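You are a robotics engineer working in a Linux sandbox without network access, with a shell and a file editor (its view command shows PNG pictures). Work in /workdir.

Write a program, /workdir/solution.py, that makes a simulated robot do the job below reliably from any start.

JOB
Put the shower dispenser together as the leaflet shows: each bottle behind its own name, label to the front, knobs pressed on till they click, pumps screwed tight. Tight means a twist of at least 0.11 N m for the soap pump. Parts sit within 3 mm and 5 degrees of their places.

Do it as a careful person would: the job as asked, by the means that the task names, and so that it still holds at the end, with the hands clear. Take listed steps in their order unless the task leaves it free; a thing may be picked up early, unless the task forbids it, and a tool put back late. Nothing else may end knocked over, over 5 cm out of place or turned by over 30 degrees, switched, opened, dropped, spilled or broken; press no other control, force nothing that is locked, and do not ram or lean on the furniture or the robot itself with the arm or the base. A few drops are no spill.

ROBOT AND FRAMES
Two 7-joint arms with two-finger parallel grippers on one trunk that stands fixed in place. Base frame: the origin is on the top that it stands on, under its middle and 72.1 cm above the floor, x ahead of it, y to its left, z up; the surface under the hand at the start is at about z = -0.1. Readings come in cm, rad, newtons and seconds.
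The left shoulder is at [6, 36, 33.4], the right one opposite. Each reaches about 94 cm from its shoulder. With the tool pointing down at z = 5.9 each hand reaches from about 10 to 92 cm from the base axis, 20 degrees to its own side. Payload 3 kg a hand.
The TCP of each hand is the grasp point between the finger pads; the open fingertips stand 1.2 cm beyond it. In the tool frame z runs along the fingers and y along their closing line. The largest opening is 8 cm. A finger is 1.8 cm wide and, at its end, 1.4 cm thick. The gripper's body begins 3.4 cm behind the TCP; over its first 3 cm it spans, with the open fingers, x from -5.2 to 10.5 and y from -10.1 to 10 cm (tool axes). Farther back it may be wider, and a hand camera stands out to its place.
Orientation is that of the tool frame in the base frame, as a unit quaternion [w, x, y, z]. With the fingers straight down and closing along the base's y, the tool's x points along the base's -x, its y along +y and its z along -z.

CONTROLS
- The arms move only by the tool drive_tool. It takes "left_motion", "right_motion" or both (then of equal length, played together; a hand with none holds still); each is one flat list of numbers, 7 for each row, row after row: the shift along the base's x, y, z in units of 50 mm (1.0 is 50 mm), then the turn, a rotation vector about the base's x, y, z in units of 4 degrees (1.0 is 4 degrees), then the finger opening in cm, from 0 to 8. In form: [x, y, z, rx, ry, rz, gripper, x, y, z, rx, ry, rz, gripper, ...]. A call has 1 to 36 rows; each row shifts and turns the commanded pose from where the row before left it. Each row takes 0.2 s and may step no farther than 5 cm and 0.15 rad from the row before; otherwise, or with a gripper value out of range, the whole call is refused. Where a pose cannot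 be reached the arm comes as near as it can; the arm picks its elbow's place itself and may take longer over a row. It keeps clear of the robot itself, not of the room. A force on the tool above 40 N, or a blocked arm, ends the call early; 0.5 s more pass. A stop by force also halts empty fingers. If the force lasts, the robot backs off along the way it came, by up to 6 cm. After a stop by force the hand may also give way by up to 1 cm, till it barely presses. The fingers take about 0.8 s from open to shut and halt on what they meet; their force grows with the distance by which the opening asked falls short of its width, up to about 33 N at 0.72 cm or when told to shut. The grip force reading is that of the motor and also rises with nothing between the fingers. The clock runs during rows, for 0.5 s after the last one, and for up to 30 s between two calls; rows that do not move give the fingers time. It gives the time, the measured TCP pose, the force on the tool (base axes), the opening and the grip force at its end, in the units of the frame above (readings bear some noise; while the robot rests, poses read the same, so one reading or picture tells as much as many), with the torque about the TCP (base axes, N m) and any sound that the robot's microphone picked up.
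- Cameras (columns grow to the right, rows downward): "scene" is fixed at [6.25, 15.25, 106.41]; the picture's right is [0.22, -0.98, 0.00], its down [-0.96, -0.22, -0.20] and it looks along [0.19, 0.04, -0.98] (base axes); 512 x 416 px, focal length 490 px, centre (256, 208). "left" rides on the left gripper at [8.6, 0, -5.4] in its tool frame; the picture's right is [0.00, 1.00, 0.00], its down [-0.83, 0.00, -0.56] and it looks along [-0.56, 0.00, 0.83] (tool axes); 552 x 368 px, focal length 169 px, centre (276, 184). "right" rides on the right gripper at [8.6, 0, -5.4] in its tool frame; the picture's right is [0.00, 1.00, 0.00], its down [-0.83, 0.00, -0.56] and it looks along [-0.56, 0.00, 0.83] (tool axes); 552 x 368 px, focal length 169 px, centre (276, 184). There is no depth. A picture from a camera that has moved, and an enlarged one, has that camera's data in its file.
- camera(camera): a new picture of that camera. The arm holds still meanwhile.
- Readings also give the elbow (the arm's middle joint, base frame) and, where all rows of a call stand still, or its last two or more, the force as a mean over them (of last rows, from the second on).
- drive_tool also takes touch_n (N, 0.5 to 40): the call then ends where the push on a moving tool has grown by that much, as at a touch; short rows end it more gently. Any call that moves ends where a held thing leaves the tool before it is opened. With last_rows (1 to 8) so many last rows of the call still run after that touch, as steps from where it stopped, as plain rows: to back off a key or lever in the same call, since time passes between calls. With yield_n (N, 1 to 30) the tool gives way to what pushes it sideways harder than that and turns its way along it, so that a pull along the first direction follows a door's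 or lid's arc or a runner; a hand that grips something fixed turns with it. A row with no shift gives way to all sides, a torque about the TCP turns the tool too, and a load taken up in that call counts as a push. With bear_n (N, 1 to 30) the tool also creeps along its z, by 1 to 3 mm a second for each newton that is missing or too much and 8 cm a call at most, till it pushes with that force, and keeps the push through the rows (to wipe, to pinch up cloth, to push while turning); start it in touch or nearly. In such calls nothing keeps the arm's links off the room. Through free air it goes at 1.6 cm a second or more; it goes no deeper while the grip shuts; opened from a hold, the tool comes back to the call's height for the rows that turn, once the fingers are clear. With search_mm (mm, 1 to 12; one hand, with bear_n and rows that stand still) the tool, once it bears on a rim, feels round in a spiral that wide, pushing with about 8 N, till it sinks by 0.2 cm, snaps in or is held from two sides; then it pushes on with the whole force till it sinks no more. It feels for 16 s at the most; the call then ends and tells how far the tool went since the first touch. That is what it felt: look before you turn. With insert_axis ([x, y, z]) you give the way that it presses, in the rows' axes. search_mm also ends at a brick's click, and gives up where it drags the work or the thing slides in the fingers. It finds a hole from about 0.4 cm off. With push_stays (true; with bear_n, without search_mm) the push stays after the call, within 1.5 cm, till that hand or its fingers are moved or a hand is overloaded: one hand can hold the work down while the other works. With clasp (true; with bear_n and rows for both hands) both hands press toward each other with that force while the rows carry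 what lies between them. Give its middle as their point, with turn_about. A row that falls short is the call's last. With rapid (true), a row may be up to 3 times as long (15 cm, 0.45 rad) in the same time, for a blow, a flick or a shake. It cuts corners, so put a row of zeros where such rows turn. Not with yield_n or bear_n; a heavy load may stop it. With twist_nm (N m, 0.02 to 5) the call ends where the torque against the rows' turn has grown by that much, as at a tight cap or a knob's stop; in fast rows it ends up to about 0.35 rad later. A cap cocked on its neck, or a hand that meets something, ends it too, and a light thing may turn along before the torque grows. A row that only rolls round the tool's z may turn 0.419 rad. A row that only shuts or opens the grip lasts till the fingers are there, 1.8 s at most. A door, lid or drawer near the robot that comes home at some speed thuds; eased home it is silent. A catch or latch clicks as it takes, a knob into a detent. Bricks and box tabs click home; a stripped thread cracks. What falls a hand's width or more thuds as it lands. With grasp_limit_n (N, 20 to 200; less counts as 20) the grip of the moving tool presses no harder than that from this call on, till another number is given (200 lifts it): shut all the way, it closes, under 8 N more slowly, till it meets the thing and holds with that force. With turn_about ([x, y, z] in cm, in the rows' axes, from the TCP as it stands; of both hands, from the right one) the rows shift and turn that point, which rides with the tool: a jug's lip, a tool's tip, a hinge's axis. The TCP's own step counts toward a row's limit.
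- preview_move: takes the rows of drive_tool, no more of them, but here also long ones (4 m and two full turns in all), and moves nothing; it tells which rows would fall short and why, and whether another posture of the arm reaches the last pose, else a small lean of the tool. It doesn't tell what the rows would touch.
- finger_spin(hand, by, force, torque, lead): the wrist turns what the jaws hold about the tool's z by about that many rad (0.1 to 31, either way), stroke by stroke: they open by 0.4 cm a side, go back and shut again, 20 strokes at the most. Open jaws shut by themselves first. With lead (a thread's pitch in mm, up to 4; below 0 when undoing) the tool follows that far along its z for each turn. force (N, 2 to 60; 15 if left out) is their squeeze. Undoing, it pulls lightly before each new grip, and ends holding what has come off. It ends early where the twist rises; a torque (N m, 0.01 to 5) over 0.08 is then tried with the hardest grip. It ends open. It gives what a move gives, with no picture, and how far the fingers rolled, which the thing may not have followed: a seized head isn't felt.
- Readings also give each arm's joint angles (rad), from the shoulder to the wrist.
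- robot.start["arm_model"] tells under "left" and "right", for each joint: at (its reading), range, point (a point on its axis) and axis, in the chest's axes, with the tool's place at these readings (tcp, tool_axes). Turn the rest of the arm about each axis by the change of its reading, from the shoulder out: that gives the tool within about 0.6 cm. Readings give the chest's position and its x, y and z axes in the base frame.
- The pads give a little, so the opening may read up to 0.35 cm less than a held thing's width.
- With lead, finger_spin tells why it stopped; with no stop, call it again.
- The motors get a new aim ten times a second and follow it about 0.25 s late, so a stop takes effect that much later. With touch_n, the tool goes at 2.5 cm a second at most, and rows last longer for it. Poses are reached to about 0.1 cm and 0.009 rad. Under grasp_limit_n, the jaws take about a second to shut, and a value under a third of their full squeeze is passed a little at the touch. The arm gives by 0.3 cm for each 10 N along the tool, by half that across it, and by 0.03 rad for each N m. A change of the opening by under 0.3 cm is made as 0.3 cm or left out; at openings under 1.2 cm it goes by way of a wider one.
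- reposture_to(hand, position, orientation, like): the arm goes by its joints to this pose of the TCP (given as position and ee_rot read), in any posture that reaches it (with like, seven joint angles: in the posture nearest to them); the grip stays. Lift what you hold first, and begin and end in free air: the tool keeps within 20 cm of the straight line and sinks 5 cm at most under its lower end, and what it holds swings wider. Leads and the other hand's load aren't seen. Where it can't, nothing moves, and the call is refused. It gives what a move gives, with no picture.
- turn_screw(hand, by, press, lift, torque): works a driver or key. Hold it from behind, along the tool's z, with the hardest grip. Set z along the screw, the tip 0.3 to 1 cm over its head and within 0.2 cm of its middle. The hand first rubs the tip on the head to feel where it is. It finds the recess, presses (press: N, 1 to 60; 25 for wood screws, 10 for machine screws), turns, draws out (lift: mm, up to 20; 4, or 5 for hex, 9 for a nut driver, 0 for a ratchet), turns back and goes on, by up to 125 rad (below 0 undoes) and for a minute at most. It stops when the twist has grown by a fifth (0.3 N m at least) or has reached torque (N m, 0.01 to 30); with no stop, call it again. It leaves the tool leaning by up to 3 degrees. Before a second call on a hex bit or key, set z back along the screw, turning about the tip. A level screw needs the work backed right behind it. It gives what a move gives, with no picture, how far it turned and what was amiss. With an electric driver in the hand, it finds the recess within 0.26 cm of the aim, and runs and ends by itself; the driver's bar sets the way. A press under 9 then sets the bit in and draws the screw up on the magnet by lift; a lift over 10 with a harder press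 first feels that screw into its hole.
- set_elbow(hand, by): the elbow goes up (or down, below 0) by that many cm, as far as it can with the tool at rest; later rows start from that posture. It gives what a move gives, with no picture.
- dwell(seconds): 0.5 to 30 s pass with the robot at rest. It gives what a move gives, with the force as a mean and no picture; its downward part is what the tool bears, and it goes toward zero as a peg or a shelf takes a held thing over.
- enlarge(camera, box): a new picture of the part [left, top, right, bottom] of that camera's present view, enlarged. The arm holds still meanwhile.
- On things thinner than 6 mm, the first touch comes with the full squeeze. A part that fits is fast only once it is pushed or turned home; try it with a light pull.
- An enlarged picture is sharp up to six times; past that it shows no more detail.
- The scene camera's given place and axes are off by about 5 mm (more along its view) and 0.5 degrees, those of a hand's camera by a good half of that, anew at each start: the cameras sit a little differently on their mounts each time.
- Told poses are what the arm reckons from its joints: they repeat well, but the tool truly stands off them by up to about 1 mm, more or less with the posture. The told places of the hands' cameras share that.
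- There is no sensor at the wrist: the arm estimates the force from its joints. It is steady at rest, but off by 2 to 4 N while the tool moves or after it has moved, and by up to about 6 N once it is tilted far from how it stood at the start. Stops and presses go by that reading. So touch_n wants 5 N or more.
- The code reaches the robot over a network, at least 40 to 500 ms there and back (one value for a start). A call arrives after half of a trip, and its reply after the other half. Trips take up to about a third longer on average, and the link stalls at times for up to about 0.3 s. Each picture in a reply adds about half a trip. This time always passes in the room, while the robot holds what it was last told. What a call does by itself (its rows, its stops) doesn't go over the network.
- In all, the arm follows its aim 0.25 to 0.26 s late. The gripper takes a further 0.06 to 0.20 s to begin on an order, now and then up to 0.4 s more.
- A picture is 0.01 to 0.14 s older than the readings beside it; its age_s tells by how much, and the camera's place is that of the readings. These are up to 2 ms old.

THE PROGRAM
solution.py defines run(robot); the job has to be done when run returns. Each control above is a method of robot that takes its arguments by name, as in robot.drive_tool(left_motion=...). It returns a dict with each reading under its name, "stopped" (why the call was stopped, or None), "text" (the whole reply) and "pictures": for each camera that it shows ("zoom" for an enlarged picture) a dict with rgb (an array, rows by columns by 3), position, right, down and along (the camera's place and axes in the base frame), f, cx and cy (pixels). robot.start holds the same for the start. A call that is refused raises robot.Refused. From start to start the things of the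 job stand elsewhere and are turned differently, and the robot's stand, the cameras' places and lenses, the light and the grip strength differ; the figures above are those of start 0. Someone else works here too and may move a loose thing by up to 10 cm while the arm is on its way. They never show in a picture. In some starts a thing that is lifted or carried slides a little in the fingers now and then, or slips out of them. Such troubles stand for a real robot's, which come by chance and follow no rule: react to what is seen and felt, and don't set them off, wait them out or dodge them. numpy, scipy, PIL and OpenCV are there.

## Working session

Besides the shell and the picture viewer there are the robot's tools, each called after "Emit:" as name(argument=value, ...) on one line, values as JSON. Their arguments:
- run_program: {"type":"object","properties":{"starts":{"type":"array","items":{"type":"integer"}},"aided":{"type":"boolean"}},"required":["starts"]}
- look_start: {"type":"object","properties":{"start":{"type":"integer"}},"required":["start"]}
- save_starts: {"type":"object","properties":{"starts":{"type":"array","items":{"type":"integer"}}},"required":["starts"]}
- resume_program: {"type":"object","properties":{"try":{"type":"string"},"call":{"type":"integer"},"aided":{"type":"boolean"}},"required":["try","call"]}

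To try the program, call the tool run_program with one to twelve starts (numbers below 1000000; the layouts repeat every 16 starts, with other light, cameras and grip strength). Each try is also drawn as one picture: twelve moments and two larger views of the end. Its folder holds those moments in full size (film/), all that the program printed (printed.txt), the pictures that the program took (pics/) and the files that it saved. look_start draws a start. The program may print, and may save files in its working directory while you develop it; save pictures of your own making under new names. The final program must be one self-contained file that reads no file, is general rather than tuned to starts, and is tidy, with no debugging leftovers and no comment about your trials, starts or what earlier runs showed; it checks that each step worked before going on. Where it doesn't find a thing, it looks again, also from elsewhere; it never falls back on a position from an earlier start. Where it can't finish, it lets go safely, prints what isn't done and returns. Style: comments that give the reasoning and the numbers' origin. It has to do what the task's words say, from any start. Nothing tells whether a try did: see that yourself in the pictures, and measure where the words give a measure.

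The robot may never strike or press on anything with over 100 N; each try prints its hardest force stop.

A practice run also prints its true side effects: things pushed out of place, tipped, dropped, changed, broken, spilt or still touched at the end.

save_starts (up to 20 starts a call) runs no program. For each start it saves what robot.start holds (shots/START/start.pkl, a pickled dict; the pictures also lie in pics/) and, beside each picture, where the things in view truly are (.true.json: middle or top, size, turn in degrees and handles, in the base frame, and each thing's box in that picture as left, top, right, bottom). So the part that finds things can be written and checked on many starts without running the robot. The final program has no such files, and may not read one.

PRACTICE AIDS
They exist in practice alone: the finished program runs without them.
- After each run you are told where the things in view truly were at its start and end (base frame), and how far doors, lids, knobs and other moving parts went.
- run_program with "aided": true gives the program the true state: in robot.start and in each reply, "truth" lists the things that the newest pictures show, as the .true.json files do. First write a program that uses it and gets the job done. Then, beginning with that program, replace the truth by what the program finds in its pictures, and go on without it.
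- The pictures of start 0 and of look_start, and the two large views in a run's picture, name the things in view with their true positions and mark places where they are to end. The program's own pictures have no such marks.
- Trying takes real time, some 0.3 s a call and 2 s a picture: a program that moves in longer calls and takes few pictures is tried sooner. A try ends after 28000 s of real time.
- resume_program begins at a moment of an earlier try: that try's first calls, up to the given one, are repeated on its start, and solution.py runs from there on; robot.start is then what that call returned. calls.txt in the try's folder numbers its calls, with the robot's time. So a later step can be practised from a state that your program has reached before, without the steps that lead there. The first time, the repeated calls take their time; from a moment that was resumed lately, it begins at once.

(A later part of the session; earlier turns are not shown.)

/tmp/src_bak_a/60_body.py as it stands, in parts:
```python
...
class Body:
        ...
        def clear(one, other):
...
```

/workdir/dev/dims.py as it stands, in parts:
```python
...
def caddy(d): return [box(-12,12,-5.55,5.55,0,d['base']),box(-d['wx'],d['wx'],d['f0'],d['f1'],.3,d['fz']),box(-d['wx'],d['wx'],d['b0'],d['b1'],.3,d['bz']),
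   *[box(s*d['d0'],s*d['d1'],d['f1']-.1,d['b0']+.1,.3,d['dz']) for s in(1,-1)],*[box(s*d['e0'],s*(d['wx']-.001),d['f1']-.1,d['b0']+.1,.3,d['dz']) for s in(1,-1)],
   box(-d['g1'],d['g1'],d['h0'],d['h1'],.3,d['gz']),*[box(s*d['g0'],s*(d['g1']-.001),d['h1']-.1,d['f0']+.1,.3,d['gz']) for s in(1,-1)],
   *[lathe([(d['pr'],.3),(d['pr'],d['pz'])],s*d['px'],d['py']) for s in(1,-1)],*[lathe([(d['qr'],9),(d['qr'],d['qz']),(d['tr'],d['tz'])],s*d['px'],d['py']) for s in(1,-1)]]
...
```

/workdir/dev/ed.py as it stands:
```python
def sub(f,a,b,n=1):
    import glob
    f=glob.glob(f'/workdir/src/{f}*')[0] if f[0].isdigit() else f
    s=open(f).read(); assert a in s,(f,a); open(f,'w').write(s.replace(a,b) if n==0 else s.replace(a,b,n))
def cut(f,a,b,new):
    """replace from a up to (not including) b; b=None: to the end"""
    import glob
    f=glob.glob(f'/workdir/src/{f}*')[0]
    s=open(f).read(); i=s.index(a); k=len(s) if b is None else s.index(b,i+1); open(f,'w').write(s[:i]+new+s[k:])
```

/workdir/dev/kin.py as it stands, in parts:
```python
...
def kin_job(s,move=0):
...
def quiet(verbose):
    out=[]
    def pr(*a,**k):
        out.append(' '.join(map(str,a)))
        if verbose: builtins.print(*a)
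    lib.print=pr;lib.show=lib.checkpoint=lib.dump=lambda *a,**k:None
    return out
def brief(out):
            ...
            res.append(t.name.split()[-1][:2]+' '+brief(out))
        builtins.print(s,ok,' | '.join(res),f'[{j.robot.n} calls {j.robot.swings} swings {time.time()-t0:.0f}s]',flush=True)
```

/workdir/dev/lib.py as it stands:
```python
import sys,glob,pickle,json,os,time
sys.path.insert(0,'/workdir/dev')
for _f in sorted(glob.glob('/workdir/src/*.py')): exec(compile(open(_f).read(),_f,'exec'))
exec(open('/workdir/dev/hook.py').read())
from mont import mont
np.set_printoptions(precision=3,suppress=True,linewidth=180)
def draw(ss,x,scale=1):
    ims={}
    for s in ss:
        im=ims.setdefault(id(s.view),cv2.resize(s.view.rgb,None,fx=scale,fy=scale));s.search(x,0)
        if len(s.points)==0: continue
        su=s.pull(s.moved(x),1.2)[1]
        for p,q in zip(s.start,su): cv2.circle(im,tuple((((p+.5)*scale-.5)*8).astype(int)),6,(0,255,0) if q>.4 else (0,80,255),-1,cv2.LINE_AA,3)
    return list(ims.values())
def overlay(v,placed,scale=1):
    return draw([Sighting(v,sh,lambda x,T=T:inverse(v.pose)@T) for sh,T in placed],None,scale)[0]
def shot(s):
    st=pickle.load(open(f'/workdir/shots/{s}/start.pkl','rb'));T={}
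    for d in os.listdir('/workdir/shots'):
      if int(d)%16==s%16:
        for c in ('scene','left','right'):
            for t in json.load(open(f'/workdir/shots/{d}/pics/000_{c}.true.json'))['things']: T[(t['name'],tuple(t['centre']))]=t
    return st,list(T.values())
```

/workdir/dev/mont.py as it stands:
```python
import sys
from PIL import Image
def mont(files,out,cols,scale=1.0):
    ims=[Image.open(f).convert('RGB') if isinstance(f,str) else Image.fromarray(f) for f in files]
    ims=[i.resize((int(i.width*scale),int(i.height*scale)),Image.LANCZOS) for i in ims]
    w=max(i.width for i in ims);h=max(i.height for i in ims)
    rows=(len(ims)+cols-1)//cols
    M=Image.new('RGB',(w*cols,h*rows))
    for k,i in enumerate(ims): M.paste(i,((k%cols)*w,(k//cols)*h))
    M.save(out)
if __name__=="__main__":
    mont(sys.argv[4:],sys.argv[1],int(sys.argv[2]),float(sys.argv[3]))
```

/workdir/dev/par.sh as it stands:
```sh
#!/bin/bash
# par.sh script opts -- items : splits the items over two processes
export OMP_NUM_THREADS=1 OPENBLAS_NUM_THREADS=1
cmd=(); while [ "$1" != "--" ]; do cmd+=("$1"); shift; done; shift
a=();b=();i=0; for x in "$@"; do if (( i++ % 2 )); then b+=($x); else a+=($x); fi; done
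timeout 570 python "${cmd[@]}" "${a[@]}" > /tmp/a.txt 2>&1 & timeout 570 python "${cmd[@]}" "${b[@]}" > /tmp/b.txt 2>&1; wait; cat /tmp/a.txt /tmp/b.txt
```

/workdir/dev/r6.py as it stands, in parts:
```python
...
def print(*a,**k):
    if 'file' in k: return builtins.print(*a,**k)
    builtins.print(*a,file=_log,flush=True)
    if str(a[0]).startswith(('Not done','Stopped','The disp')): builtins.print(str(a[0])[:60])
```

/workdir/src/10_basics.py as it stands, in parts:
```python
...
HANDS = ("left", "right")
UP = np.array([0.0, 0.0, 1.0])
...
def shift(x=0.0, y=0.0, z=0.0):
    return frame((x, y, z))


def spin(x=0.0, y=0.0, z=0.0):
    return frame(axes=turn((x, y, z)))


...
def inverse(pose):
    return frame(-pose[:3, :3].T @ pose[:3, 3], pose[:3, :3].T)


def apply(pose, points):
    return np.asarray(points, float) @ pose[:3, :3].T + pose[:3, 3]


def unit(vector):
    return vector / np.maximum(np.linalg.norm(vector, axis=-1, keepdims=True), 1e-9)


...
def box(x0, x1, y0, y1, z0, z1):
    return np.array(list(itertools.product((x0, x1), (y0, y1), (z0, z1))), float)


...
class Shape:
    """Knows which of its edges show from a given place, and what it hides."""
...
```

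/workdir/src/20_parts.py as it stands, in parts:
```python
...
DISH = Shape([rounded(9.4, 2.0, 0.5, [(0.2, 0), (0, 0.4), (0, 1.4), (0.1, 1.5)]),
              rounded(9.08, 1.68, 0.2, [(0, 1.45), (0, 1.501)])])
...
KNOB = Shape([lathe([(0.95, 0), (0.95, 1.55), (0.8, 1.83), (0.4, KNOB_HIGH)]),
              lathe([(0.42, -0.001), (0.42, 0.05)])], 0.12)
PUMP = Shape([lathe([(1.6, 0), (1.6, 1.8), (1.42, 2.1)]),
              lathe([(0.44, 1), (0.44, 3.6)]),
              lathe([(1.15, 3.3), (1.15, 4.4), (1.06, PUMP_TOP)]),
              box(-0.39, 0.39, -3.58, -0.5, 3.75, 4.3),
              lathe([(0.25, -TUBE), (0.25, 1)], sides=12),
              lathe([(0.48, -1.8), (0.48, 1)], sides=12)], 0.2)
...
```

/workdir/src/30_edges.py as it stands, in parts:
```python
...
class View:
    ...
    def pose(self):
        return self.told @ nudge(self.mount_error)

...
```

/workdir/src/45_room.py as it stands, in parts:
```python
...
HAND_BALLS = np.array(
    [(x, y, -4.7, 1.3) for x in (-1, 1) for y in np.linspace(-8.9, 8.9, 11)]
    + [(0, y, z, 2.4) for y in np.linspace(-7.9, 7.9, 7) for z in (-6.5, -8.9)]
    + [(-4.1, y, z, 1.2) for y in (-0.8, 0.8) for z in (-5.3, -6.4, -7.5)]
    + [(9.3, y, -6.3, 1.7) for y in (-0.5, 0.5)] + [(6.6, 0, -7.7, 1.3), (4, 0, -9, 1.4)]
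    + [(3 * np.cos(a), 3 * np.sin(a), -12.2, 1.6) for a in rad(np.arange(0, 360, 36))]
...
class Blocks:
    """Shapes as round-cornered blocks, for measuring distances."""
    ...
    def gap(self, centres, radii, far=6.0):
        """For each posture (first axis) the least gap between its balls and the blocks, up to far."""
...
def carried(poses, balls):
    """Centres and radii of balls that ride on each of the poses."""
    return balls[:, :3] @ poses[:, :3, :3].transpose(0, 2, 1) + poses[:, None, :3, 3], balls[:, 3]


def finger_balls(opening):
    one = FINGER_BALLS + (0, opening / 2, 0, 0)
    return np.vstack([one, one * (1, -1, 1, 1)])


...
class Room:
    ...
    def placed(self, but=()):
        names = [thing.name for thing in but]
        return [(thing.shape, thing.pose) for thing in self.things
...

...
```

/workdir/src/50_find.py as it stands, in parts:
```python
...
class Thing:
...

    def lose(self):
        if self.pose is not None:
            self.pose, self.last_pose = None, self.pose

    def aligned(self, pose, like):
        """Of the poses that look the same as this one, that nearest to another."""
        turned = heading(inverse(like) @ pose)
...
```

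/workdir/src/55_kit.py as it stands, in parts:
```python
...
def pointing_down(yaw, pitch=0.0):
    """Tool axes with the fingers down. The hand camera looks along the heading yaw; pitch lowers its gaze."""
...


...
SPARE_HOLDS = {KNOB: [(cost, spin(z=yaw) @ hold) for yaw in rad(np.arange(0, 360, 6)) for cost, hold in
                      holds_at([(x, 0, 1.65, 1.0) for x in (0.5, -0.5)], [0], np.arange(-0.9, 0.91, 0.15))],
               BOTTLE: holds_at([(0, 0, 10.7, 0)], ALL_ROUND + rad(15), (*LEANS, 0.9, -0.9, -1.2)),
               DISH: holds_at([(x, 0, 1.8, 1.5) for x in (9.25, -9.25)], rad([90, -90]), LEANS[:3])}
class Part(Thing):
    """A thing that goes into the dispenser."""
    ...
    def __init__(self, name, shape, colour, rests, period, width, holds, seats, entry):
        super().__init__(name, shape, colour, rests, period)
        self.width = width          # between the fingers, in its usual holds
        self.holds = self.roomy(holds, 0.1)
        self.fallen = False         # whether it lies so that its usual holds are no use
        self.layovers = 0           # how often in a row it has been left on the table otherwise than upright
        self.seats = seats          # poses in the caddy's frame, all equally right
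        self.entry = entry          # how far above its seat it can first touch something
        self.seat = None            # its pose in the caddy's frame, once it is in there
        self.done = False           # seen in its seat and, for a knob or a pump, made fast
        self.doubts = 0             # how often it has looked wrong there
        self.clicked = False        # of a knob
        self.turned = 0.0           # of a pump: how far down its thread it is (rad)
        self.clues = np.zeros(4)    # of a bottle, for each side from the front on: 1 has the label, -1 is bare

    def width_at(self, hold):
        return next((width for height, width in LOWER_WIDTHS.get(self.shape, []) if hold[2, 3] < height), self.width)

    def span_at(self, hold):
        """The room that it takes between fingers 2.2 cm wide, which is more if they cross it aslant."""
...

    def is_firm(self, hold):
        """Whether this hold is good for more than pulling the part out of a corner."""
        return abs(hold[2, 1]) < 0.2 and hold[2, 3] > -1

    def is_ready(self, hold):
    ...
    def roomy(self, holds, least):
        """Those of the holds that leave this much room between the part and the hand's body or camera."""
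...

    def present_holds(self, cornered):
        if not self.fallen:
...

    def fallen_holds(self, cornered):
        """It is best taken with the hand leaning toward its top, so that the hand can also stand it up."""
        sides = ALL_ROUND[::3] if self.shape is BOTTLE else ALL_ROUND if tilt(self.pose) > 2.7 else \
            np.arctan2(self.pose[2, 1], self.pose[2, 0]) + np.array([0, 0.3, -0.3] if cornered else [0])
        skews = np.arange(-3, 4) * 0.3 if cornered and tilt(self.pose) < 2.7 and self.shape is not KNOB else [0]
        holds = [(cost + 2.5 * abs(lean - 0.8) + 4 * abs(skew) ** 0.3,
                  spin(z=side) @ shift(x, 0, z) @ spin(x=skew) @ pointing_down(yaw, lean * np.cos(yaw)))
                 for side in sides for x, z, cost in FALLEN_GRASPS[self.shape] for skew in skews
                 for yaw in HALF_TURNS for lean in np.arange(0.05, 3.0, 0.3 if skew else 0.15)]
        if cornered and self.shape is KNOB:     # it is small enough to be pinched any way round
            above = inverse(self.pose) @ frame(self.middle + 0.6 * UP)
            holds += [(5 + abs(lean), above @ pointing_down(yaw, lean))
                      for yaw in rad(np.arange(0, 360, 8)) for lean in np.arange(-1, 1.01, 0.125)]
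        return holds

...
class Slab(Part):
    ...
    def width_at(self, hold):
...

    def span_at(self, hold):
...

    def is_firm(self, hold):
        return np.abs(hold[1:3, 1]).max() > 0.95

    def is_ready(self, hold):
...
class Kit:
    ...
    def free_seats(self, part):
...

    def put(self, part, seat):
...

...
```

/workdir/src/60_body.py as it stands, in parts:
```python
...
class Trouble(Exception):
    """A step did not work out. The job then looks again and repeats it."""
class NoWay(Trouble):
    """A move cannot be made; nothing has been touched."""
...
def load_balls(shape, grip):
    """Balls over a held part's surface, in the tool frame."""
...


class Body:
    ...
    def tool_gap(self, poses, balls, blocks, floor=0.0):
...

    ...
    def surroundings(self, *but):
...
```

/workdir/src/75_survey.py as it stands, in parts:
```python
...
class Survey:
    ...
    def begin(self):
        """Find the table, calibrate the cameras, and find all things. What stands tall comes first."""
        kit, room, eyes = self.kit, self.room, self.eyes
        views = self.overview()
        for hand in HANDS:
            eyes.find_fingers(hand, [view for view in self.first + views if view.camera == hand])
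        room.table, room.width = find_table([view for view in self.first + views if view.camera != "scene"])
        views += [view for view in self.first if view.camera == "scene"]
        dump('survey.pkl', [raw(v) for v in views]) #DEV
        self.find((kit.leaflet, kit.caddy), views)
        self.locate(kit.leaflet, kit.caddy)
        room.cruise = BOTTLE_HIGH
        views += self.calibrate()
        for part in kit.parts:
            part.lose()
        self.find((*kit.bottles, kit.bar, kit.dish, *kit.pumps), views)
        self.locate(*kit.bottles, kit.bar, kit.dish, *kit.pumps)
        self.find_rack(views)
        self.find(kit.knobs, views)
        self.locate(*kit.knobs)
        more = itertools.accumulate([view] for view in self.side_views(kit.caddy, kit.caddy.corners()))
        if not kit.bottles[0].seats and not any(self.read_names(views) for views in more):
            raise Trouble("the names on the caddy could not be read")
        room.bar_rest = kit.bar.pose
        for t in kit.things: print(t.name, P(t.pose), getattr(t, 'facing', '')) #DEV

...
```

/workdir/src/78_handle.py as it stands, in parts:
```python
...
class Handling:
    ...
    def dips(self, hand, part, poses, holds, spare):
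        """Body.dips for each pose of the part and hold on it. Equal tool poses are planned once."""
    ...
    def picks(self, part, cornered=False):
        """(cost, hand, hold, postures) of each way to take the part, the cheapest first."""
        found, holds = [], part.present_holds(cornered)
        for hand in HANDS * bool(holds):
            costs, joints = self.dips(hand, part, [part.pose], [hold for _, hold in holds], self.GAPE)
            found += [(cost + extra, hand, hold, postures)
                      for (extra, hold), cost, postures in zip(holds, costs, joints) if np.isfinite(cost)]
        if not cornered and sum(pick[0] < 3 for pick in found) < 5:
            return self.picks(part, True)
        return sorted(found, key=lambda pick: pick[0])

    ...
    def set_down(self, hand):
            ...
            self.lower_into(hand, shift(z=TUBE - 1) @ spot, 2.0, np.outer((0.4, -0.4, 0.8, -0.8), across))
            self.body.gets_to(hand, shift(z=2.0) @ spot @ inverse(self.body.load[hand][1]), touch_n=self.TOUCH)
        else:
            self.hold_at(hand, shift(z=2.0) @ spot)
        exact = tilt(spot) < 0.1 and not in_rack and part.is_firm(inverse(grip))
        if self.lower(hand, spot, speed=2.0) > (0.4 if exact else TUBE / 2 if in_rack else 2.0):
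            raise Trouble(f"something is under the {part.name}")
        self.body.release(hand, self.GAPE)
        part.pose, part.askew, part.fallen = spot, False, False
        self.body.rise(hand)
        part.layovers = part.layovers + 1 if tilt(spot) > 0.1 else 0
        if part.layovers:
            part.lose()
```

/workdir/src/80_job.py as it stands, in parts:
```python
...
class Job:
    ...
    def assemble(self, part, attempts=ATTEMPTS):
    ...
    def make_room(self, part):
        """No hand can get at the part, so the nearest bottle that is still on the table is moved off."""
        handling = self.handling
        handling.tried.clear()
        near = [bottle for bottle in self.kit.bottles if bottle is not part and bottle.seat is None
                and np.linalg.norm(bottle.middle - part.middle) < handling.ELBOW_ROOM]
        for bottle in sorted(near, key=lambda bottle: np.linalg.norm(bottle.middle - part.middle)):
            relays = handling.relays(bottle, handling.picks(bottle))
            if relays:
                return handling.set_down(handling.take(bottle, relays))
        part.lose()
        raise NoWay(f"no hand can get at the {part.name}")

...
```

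```bash
cd /workdir/dev; cat > /tmp/kn2.py <<'EOF'
from kin import *
import lib;lib.print=lambda *a,**k:None
def fam(name,rng):
    if name=='A': return [h for _,h in SPARE_HOLDS[KNOB]]
    n=8000;roll=rng.uniform(-1,1,n)*{'B':0,'C':.35,'D':.7}[name]
    return [shift(z=1.25)@spin(z=rng.uniform(0,7))@spin(x=r)@pointing_down(0,rng.uniform(-1.35,1.35))@shift(rng.uniform(-.5,.5),0,-.65) for r in roll]
rng=np.random.default_rng(1);F={f:np.array(fam(f,rng)) for f in 'ABC'}
for s in map(int,sys.argv[2:]):
    rng=np.random.default_rng(s);tot=0
    j=kin_job(s);k=j.kit
    for p in k.parts[:5]: k.put(p,k.free_seats(p)[0])
    home=[p.pose for p in k.knobs];k.put(k.knobs[0],k.knobs[0].seats[0])
    for n in range(int(sys.argv[1])):
        part=k.parts[6];sh=part.shape
        fixed=j.body.fixed
        rack=(Shape([box(-10.5,10.5,-2.1,2.1,0,9)]),k.rack.pose)
        allb=Blocks(j.room.placed([part])+[rack]+fixed)
        balls=load_balls(sh,np.eye(4))*[1,1,1,0]
        while 1:
            T=shift(*(rng.uniform(4,10)*unit(rng.normal(size=2))))@home[n%2]
            if allb.gap(*carried(T[None],balls))[0]>1: break
        part.pose=T;b=j.body;res=''
        for f,h,but in (('A',2.3,[]),('B',2.3,[]),('B',.8,[]),('C',2.3,[]),('C',.8,[]),('A',2.3,k.pumps),('B',2.3,k.pumps),('C',.8,k.pumps)):
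            blocks=b.surroundings(part,*but)
            goals=part.pose@F[f];good=False
            for up in (0,h):
                g=shift(z=up)@goals
                if len(g): goals=goals[(b.tool_gap(g,HAND_BALLS,blocks)>.5)&(b.fixed_blocks.gap(*carried(g,HAND_BALLS))>2.3)&(b.tool_gap(g,finger_balls(3.3),blocks)>0)]
            goals=goals[rng.permutation(len(goals))[:300]]
            for lot in (goals[:20],goals[20:]):
              for hand in HANDS[::-1]:
                if len(lot) and not good: good=np.isfinite(b.dips(hand,lot,[h]*len(lot),np.full(len(lot),3.3),blocks)[0]).any()
            res+='.' if good else 'X'
            if res=='.': break
        if res!='.':
            c=T[None,None,:3,3]+UP
            builtins.print(s,res,T[:2,3].round(1),'rack',apply(inverse(k.rack.pose),T[:3,3])[:2].round(1),'caddy',apply(inverse(k.caddy.pose),T[:3,3])[:2].round(1),'foot',b.fixed_blocks.gap(c,0.,20.).round(1),flush=True)
EOF
PYTHONPATH=$PYTHONPATH:. ./par.sh /tmp/kn2.py 12 -- $(seq 0 15)
```

```text
2 XXXXXXXX [ 44.  -33.9] rack [-14.7  -1.1] caddy [14.4  1.3] foot [20.]
6 XXXXXX.X [ 43.1 -30.4] rack [-11.9   2.1] caddy [14.1 10.2] foot [20.]
8 X....... [ 37.5 -37.9] rack [-7.3 -4.4] caddy [ 17.2 -12.2] foot [20.]
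8 XX...... [ 38.1 -43.7] rack [-1.5 -4.1] caddy [ 22.6 -14.3] foot [20.]
14 X....X.. [ 36.7 -30.9] rack [-13.1  -5.3] caddy [15.4  3.2] foot [20.]
14 X....... [ 37.4 -37.3] rack [-6.7 -5.2] caddy [21.8  2.5] foot [20.]
1 XXXXXXXX [41.4  9.9] rack [-13.9   1.9] caddy [14.9 -2.1] foot [20.]
1 XXXXXXXX [38.3  9.6] rack [-13.5  -1.1] caddy [14.1 -5. ] foot [20.]
1 XXXXXXXX [44.4  9.2] rack [-13.2   5. ] caddy [16.7  0.5] foot [20.]
5 X....X.. [  8.9 -46.8] rack [ -3.4 -26.6] caddy [ 18.6 -26.9] foot [1.8]
5 XXXXXXXX [ 38. -36.] rack [-15.6   1.9] caddy [16.2  4. ] foot [20.]
5 XXX..... [ 31.6 -45.3] rack [-6.1 -4. ] caddy [23.4 -4.7] foot [19.3]
5 X....X.. [  6.9 -47.4] rack [ -2.7 -28.7] caddy [ 18.6 -29.1] foot [1.9]
7 X....... [ 31.3 -48.8] rack [-1.8 -4.2] caddy [24.1  1.2] foot [20.]
13 X....... [ 36.3 -40.3] rack [-8.3 -5.1] caddy [21.7  0.4] foot [20.]
```

```bash
cd /workdir/dev; python - <<'EOF'
from ed import *
sub('55','''        self.layovers = 0 ''','''        self.wedged = False         # whether it lies so close to something that no true hold is left
        self.layovers = 0 ''')
sub('55','''        return abs(hold[2, 1]) < 0.2 and hold[2, 3] > -1
''','''        return abs(hold[2, 1]) < 0.2 and hold[2, 3] > -1 and not self.wedged
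''')
sub('55','''        return np.abs(hold[1:3, 1]).max() > 0.95
''','''        return np.abs(hold[1:3, 1]).max() > 0.95 and not self.wedged
''')
sub('55','''    def fallen_holds(self, cornered):
        """It is best''','''    def makeshift_holds(self, random):
        """Its holds made shallower and tipped out of true, at random. They will do to pull it into the open."""
        holds, blocks, found = self.present_holds(True), Blocks([(self.shape, np.eye(4))]), []
        for k in random.choice(len(holds), 3000 * bool(holds)):
            (cost, hold), twist = holds[k], random.uniform(-1, 1, 3) * (0.4, 0.5, 0.25)
            hold = hold @ shift(z=0.5) @ spin(*twist) @ shift(z=-random.uniform(0.5, 0.8))
            by_rim = self.shape is DISH and self.width_at(hold) < 1
            if self.width_at(hold) < 1.5 * self.width_at(holds[k][1]) and self.span_at(hold) < 6.7 \\
                    and (by_rim or blocks.gap(*carried(hold[None], finger_balls(self.span_at(hold) + 0.8))) > 0):
                found.append((cost + np.abs(twist) @ (8, 1, 8), hold))
        return found and self.roomy(found, 0.4)

    def fallen_holds(self, cornered):
        """It is best''')
sub('78','''        found, holds = [], part.present_holds(cornered)
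''','''        found, holds = [], part.makeshift_holds(self.body.random) if part.wedged else part.present_holds(cornered)
''')
EOF
sed -i 's/        if not j.handling.picks(part): bad.append(n).*/        if not j.handling.picks(part):\n            part.wedged=True;p=j.handling.picks(part)\n            if not p or not j.handling.relays(part,p): bad.append(n if not p else -n)/' kpick.py
./par.sh kpick.py 24 -- 0:up:leaf 0:down:leaf 0:down:caddy 0:edge:leaf 2:lie:leaf 2:lie:caddy 5:up:leaf 5:up:caddy 5:up:rack 0:up:foot 2:lie:foot 4:up:leaf
```

```text
0:up:leaf 1/24 [23] 81s
0:down:caddy 1/24 [8] 57s
2:lie:leaf 5/24 [5, 9, 11, 13, 19] 82s
5:up:leaf 16/24 [0, 1, 2, 4, 5, 7, 8, 9, 15, 16, 17, 19, 20, 21, 22, 23] 157s
0:down:leaf 16/24 [1, 4, 5, 7, 10, 11, 12, 13, 14, 15, 17, 18, 19, 21, 22, 23] 103s
0:edge:leaf 8/24 [10, 11, 15, 16, 17, 19, 22, 23] 82s
2:lie:caddy 2/24 [12, 18] 46s
5:up:caddy 10/24 [0, 1, 2, 11, 12, 16, 17, 18, 20, 22] 186s
0:up:foot 0/24 [] 64s
4:up:leaf 6/24 [1, 7, 8, 13, 15, 17] 48s
```

```bash
cd /workdir/dev; python - <<'EOF'
from ed import *
sub('78','''        if not cornered and sum(''','''        if not (cornered or part.wedged) and sum(''')
sub('78','''        part.pose, part.askew, part.fallen = spot, False, False
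''','''        part.pose = spot
        part.askew = part.fallen = part.wedged = False
''')
sub('55','''    def width_at(self, hold):
        return next(''','''    def lose(self):
        super().lose()
        self.wedged = False

    def width_at(self, hold):
        return next(''')
sub('80','''        """No hand can get at the part, so the nearest bottle that is still on the table is moved off."""''','''        """No hand can get at the part: move a bottle near it, else try makeshift holds, else look at it anew."""''')
sub('80','''        part.lose()
        raise NoWay(f"no hand can get at''','''        if part.wedged:
            part.lose()
        else:
            part.wedged = True
        raise NoWay(f"no hand can get at''')
EOF
cat > /tmp/kn3.py <<'EOF'
from kin import *
out=quiet(False)
for a in sys.argv[1:]:
    s,x,y=map(float,a.split(','));j=kin_job(int(s));k=j.kit
    for p in k.parts[:6]: k.put(p,k.free_seats(p)[0])
    t=k.parts[6];t.pose=T=shift(x,y,j.room.level);out.clear();t0=time.time()
    def seek(th,r): th.pose=T
    j.survey.seek=seek
    builtins.print(a,j.assemble(t,8),brief(out),f'{time.time()-t0:.0f}s',flush=True)
EOF
PYTHONPATH=$PYTHONPATH:. ./par.sh /tmp/kn3.py -- 3,39.4,-56.9 4,17.6,-35.5 8,37.5,-37.9 8,38.1,-43.7 14,36.7,-30.9 14,37.4,-37.3 5,8.9,-46.8 5,31.6,-45.3 7,31.3,-48.8 13,36.3,-40.3
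```

```text
3,39.4,-56.9 True !d can get at the second knob r6.8 s0 r0.7 14s
8,37.5,-37.9 True !d can get at the second knob l7.7 s0 l0.3 16s
14,36.7,-30.9 True !d can get at the second knob !d can get at the second knob !d can get at the second knob r13. s0 l0.2 21s
5,8.9,-46.8 True !d can get at the second knob r12. s0 l0.2 13s
7,31.3,-48.8 True !d can get at the second knob !d can get at the second knob !d can get at the second knob !d can get at the second knob !d can get at the second knob r11. s0 l0.3 27s
4,17.6,-35.5 True r7.9 3s
8,38.1,-43.7 False !d can get at the second knob r13. p r13. p ! second knob is out of reach !d can get at the second knob !d can get at the second knob !d can get at the second knob !d can get at the second knob !d can get at the second knob !d can 27s
14,37.4,-37.3 True !d can get at the second knob r10. s0 l0.2 14s
5,31.6,-45.3 False !d can get at the second knob !d can get at the second knob !d can get at the second knob !d can get at the second knob !d can get at the second knob !d can get at the second knob !d can get at the second knob !d can get at the se 24s
13,36.3,-40.3 True !d can get at the second knob r9.9 p r10. s0 l0.2 15s
```

```bash
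cd /workdir; cat > dev/r8.py <<'EOF'
# practice only: forces strongly tipped makeshift holds once for each part
_mh=Part.makeshift_holds;_place=Job.place;_did=set()
def mh(p,r):
    return [(c+r.uniform(0,6),h) for c,h in _mh(p,r) if abs((p.pose@h)[2,1])>.22][:300]
def place(j,p):
    if p not in _did and p.shape is not PUMP and p is not j.kit.bottles[1]: _did.add(p);p.wedged=True
    return _place(j,p)
Part.makeshift_holds=mh;Job.place=place
_work=Job.assemble
def assemble(j,p,attempts=20):
    if p.shape is PUMP: raise Trouble('enough')
    return _work(j,p,attempts)
Job.assemble=assemble
EOF
cat dev/build.sh; dev/build.sh dev/r8.py; cat dev/tr.sh dev/chk.sh
```

```text
#!/bin/bash
# usage: dev/build.sh [dev run file]   (no argument: the final program, #DEV lines stripped)
cd /workdir
if [ -z "$1" ]; then cat src/*.py | grep -v '#DEV$' > solution.py; else cat src/*.py dev/hook.py "$@" > solution.py; fi
python -m py_compile solution.py && wc -l solution.py
3077 solution.py
#!/bin/bash
# troubles of runs, compact
for f in "$@"; do echo "== $f"; grep -E "^(INDUCED|[a-z ]+(dish|bottle|bar|knob|pump|round|down): |Stopped|A knob|examined|Not done)" $f/log.txt | sed -e 's/^[a-z ]*: the //' -e 's/; the commanded.*//' -e 's/, so its way.*//' -e 's/the force on the tool//' | grep -v "slipped out" | cut -c1-110 | uniq -c | sed 's/^ *1 //;s/^ *//' | tr '\n' ';' | cut -c1-${W:-1500}; echo; done
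#!/bin/bash
# contact summary of runs
for r in "$@"; do echo "$r: leant $(grep -c 'leant on' $r/trace.txt) max $(grep -o 'up to [0-9]* N' $r/trace.txt | sort -k3 -n | tail -1) $(grep -o 'hardest press[^|]*' $r/trace.txt | tail -1 | cut -d: -f2) refused $(grep -c REFUSED $r/trace.txt) posture $(grep -c POSTURE $r/log.txt) felt $(grep -c FELT $r/log.txt) beside $(grep -c BESIDE $r/log.txt) heard $(grep -o 'heard: [a-z ,]*' $r/trace.txt | sort | uniq -c | tr -s ' \n' ' ' | sed 's/heard: //g') $(grep cpu $r/log.txt | cut -c1-7)"; done
```

Emit:
run_program(starts=[219,220,221], aided=true)

```text
start 219: the program ran to its end; ended at 1731 s after 871 calls; force stops 0; side effects: none; picture: runs/049_start219/film.png
truly, at the start (base frame, cm): dispenser caddy middle [35.6, -16.7, 5.7], turned -96.0 degrees; drip dish middle [18.8, -31.8, 0.4], turned -110.0 degrees; shampoo bottle middle [20.5, -1.0, 5.6], turned -90.0 degrees; conditioner bottle middle [34.8, 9.1, 5.6], turned -86.0 degrees; body wash bottle middle [28.0, 1.5, 5.6], turned -79.0 degrees; locking bar middle [43.1, 9.4, 1.0], turned -93.0 degrees; lock knob middle [28.3, -39.8, 0.7], turned -87.0 degrees; lock knob middle [26.5, -48.6, 0.7], turned -60.0 degrees; soap pump middle [40.8, -40.6, 6.9], turned -93.0 degrees; soap pump middle [40.4, -47.6, 6.9], turned -93.0 degrees; soap pump middle [40.1, -54.6, 6.9], turned -93.0 degrees; leaflet middle [56.0, -23.5, 12.9], turned -93.0 degrees
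truly, at the end (base frame, cm): dispenser caddy middle [35.6, -16.7, 5.7], turned -96.0 degrees; drip dish middle [32.8, -16.5, 1.2], turned 84.0 degrees; shampoo bottle middle [38.6, -10.3, 6.4], turned -96.0 degrees; conditioner bottle middle [37.8, -17.0, 6.4], turned -96.0 degrees; body wash bottle middle [37.1, -23.7, 6.4], turned -95.0 degrees; locking bar middle [37.8, -17.0, 9.9], turned -96.0 degrees; lock knob middle [36.7, -27.7, 11.3], turned -56.0 degrees; lock knob middle [39.0, -6.2, 11.3], turned -109.0 degrees; soap pump middle [40.8, -40.6, 6.9], turned -93.0 degrees; soap pump middle [40.4, -47.6, 6.9], turned -93.0 degrees; soap pump middle [40.1, -54.6, 6.9], turned -93.0 degrees; leaflet middle [57.4, -24.8, 12.9], turned -97.0 degrees
drip dish: the drip dish is not where it was
drip dish: the drip dish slipped out of the fingers
drip dish: no hand can get at the drip dish
drip dish: no hand can get at the drip dish
drip dish: the fingers met something on their way round the drip dish
drip dish: no hand can get at the drip dish
drip dish: the fingers did not close on the drip dish
drip dish: the drip dish slipped out of the fingers
shampoo bottle: the shampoo bottle is not where it was
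conditioner bottle: the conditioner bottle slipped out of the fingers
conditioner bottle: the conditioner bottle slipped out of the fingers
body wash bottle: the body wash bottle is not where it was
locking bar: no hand can get at the locking bar
Stopped: enough.
Not done: first pump, second pump, third pump

start 220: the program ran to its end; ended at 1042 s after 503 calls; force stops 0; side effects: none; picture: runs/049_start220/film.png
truly, at the start (base frame, cm): dispenser caddy middle [38.9, -13.1, 5.7], turned -110.0 degrees; drip dish middle [19.8, -33.3, 0.5], turned -58.0 degrees; shampoo bottle middle [18.7, 4.0, 5.7], turned -109.0 degrees; conditioner bottle middle [35.6, 21.9, 5.7], turned -112.0 degrees; body wash bottle middle [29.0, 9.6, 5.7], turned -81.0 degrees; locking bar middle [43.1, 14.1, 1.0], turned -87.0 degrees; lock knob middle [29.3, -32.0, 0.7], turned -92.0 degrees; lock knob middle [23.5, -45.7, 0.7], turned -107.0 degrees; soap pump middle [42.8, -36.4, 7.0], turned -90.0 degrees; soap pump middle [42.8, -43.4, 7.0], turned -90.0 degrees; soap pump middle [42.9, -50.4, 7.0], turned -90.0 degrees; leaflet middle [66.3, -13.4, 13.0], turned -87.0 degrees
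truly, at the end (base frame, cm): dispenser caddy middle [38.9, -13.1, 5.7], turned -110.0 degrees; drip dish middle [36.3, -12.1, 1.3], turned -110.0 degrees; shampoo bottle middle [43.3, -7.5, 6.5], turned -110.0 degrees; conditioner bottle middle [41.0, -13.8, 6.5], turned -109.0 degrees; body wash bottle middle [38.7, -20.2, 6.5], turned -110.0 degrees; locking bar middle [41.0, -13.8, 10.0], turned -110.0 degrees; lock knob middle [44.6, -3.7, 11.4], turned 86.0 degrees; lock knob middle [37.3, -24.0, 11.4], turned -6.0 degrees; soap pump middle [42.8, -36.4, 7.0], turned -90.0 degrees; soap pump middle [42.8, -43.4, 7.0], turned -90.0 degrees; soap pump middle [42.9, -50.4, 7.0], turned -90.0 degrees; leaflet middle [66.3, -13.4, 13.0], turned -87.0 degrees
shampoo bottle: the shampoo bottle is not where it was
body wash bottle: the body wash bottle is not where it was
locking bar: no hand can get at the locking bar
second knob: no hand can get at the second knob
Stopped: enough.
Not done: first pump, second pump, third pump

start 221: the program ran to its end; ended at 983 s after 538 calls; force stops 0; side effects: none; picture: runs/049_start221/film.png
truly, at the start (base frame, cm): dispenser caddy middle [32.2, -19.0, 5.7], turned -80.0 degrees; drip dish middle [21.5, -50.3, 0.5], turned -104.0 degrees; shampoo bottle middle [27.9, 7.9, 5.7], turned -99.0 degrees; conditioner bottle middle [15.4, 7.2, 5.7], turned -127.0 degrees; body wash bottle middle [17.2, -11.4, 5.7], turned -60.0 degrees; locking bar middle [37.3, 8.7, 1.0], turned -92.0 degrees; lock knob middle [32.3, -35.0, 0.7], turned -100.0 degrees; lock knob middle [28.6, -39.1, 0.7], turned -105.0 degrees; soap pump middle [40.5, -41.4, 7.0], turned -87.0 degrees; soap pump middle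 [40.9, -48.4, 7.0], turned -87.0 degrees; soap pump middle [41.3, -55.4, 7.0], turned -87.0 degrees; leaflet middle [62.1, -29.9, 13.0], turned -81.0 degrees
truly, at the end (base frame, cm): dispenser caddy middle [32.2, -19.0, 5.7], turned -80.0 degrees; drip dish middle [29.4, -19.5, 1.3], turned -80.0 degrees; shampoo bottle middle [33.2, -11.9, 6.5], turned -80.0 degrees; conditioner bottle middle [34.4, -18.6, 6.5], turned -80.0 degrees; body wash bottle middle [35.6, -25.3, 6.5], turned -80.0 degrees; locking bar middle [34.4, -18.7, 10.0], turned -80.0 degrees; lock knob middle [36.3, -29.2, 11.4], turned -63.0 degrees; lock knob middle [32.5, -8.0, 11.4], turned -13.0 degrees; soap pump middle [40.5, -41.4, 7.0], turned -87.0 degrees; soap pump middle [40.9, -48.4, 7.0], turned -87.0 degrees; soap pump middle [41.3, -55.4, 7.0], turned -87.0 degrees; leaflet middle [62.1, -29.9, 13.0], turned -81.0 degrees
drip dish: the fingers met something on their way round the drip dish
shampoo bottle: the shampoo bottle is not where it was
body wash bottle: the body wash bottle is not where it was
locking bar: no hand can get at the locking bar
first knob: no hand can get at the first knob
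second knob: no hand can get at the second knob
Stopped: enough.
Not done: first pump, second pump, third pump
```

```bash
cd /workdir; dev/chk.sh runs/049_*; grep -n -B6 "TRUTH leaflet" runs/049_start219/trace.txt | tail -24 | cut -c1-330; W=2500 dev/tr.sh runs/049_start219
```

```text
runs/049_start219: leant 0 max   refused 1 posture 0 felt 0 beside 0 heard  2 snap 1 thud  cpu 252
runs/049_start220: leant 0 max   refused 2 posture 0 felt 0 beside 0 heard  2 snap  cpu 142
runs/049_start221: leant 0 max   refused 1 posture 1 felt 0 beside 0 heard  2 snap  cpu 125
7-   TRUTH locking bar [43.1, 9.4, 1.0] -93.0 0
8-   TRUTH lock knob [28.3, -39.8, 0.7] -87.0 0
9-   TRUTH lock knob [26.5, -48.6, 0.7] -60.0 0
10-   TRUTH soap pump [40.8, -40.6, 6.9] -93.0 0
11-   TRUTH soap pump [40.4, -47.6, 6.9] -93.0 0
12-   TRUTH soap pump [40.1, -54.6, 6.9] -93.0 0
13:   TRUTH leaflet [56.0, -23.5, 12.9] -93.0 0
--
247-224 446.2 dwell {'seconds': 0.5} -> [22.04, -63.7, 47.99] F [3.2, -0.2, -2.9] M [0.03, 0.31, 0.05] w 7.99 0.1 
248-225 None enlarge {'camera': 'left', 'box': [139, 142, 374, 299]} -> None F None M None w None None 
249-226 448.0 drive_tool {'left_motion': ([0.11, -0.03, 0.0, 0.15, -0.03, -0.01], 3, 5.5)} -> [53.46, 6.21, 6.3] F [-1.4, 0.1, 0.1] M [-0.09, -0.28, 0.11] w 5.47 0.0 
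250-227 450.8 drive_tool {'left_motion': ([0.05, 0.05, -3.78, 0.15, -0.03, -0.01], 8, 5.5), 'touch_n': 7.0} -> [53.57, 6.34, 2.51] F [-0.6, -0.3, 0.4] M [0.22, -0.16, -0.05] w 5.47 0.1 stopped in row 8 (left hand): the force on the tool changed by as much as was asked; the commanded pose now lies on the row's line, as far along 
251-228 453.0 drive_tool {'left_motion': ([0.0, 0.0, 0.0, 0.0, 0.0, 0.0], 4, 0.0), 'grasp_limit_n': 30.0} -> [53.58, 6.35, 2.54] F [-0.5, -0.7, 2.4] M [0.01, -0.2, -0.09] w 1.44 29.9 
252-   TRUTH drip dish [49.0, -0.7, 2.9] -125.0 69
253:   TRUTH leaflet [57.4, -24.8, 12.9] -97.0 0
== runs/049_start219
drip dish is not where it was;examined drip dish 0.69 [19.94 -41.29 -0.33 yaw -109.7 tilt 2.6];examined drip dish 0.62 [48.03 0.14 2.75 yaw -130.2 tilt 137.6];2 drip dish: no hand can get at the drip dish;examined drip dish 0.56 [48.09 0.06 2.67 yaw 50.0 tilt 141.2];fingers met something on their way round the drip dish;examined drip dish 0.63 [48.02 0.15 2.76 yaw 49.8 tilt 137.6];drip dish: no hand can get at the drip dish;fingers did not close on the drip dish;examined drip dish 0.72 [48.96 -0.35 1.99 yaw -134.6 tilt 177.2];examined drip dish 0.74 [62.15 14.81 1.35 yaw 84.8 tilt 179.4];shampoo bottle is not where it was;examined shampoo bottle 0.71 [15.32 -17.38 -0.35 yaw 29.8 tilt 0.1];examined conditioner bottle 0.8 [53.14 31.71 2.30 yaw -173.6 tilt 89.9];examined conditioner bottle 0.81 [55.94 30.24 2.29 yaw -151.1 tilt 90.0];body wash bottle is not where it was;examined body wash bottle 0.76 [60.68 16.52 -0.37 yaw 41.8 tilt 0.2];locking bar: no hand can get at the locking bar;examined locking bar 0.71 [43.27 9.33 0.56 yaw -97.3 tilt 1.2];Stopped: enough.;Not done: first pump, second pump, third pump;
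```

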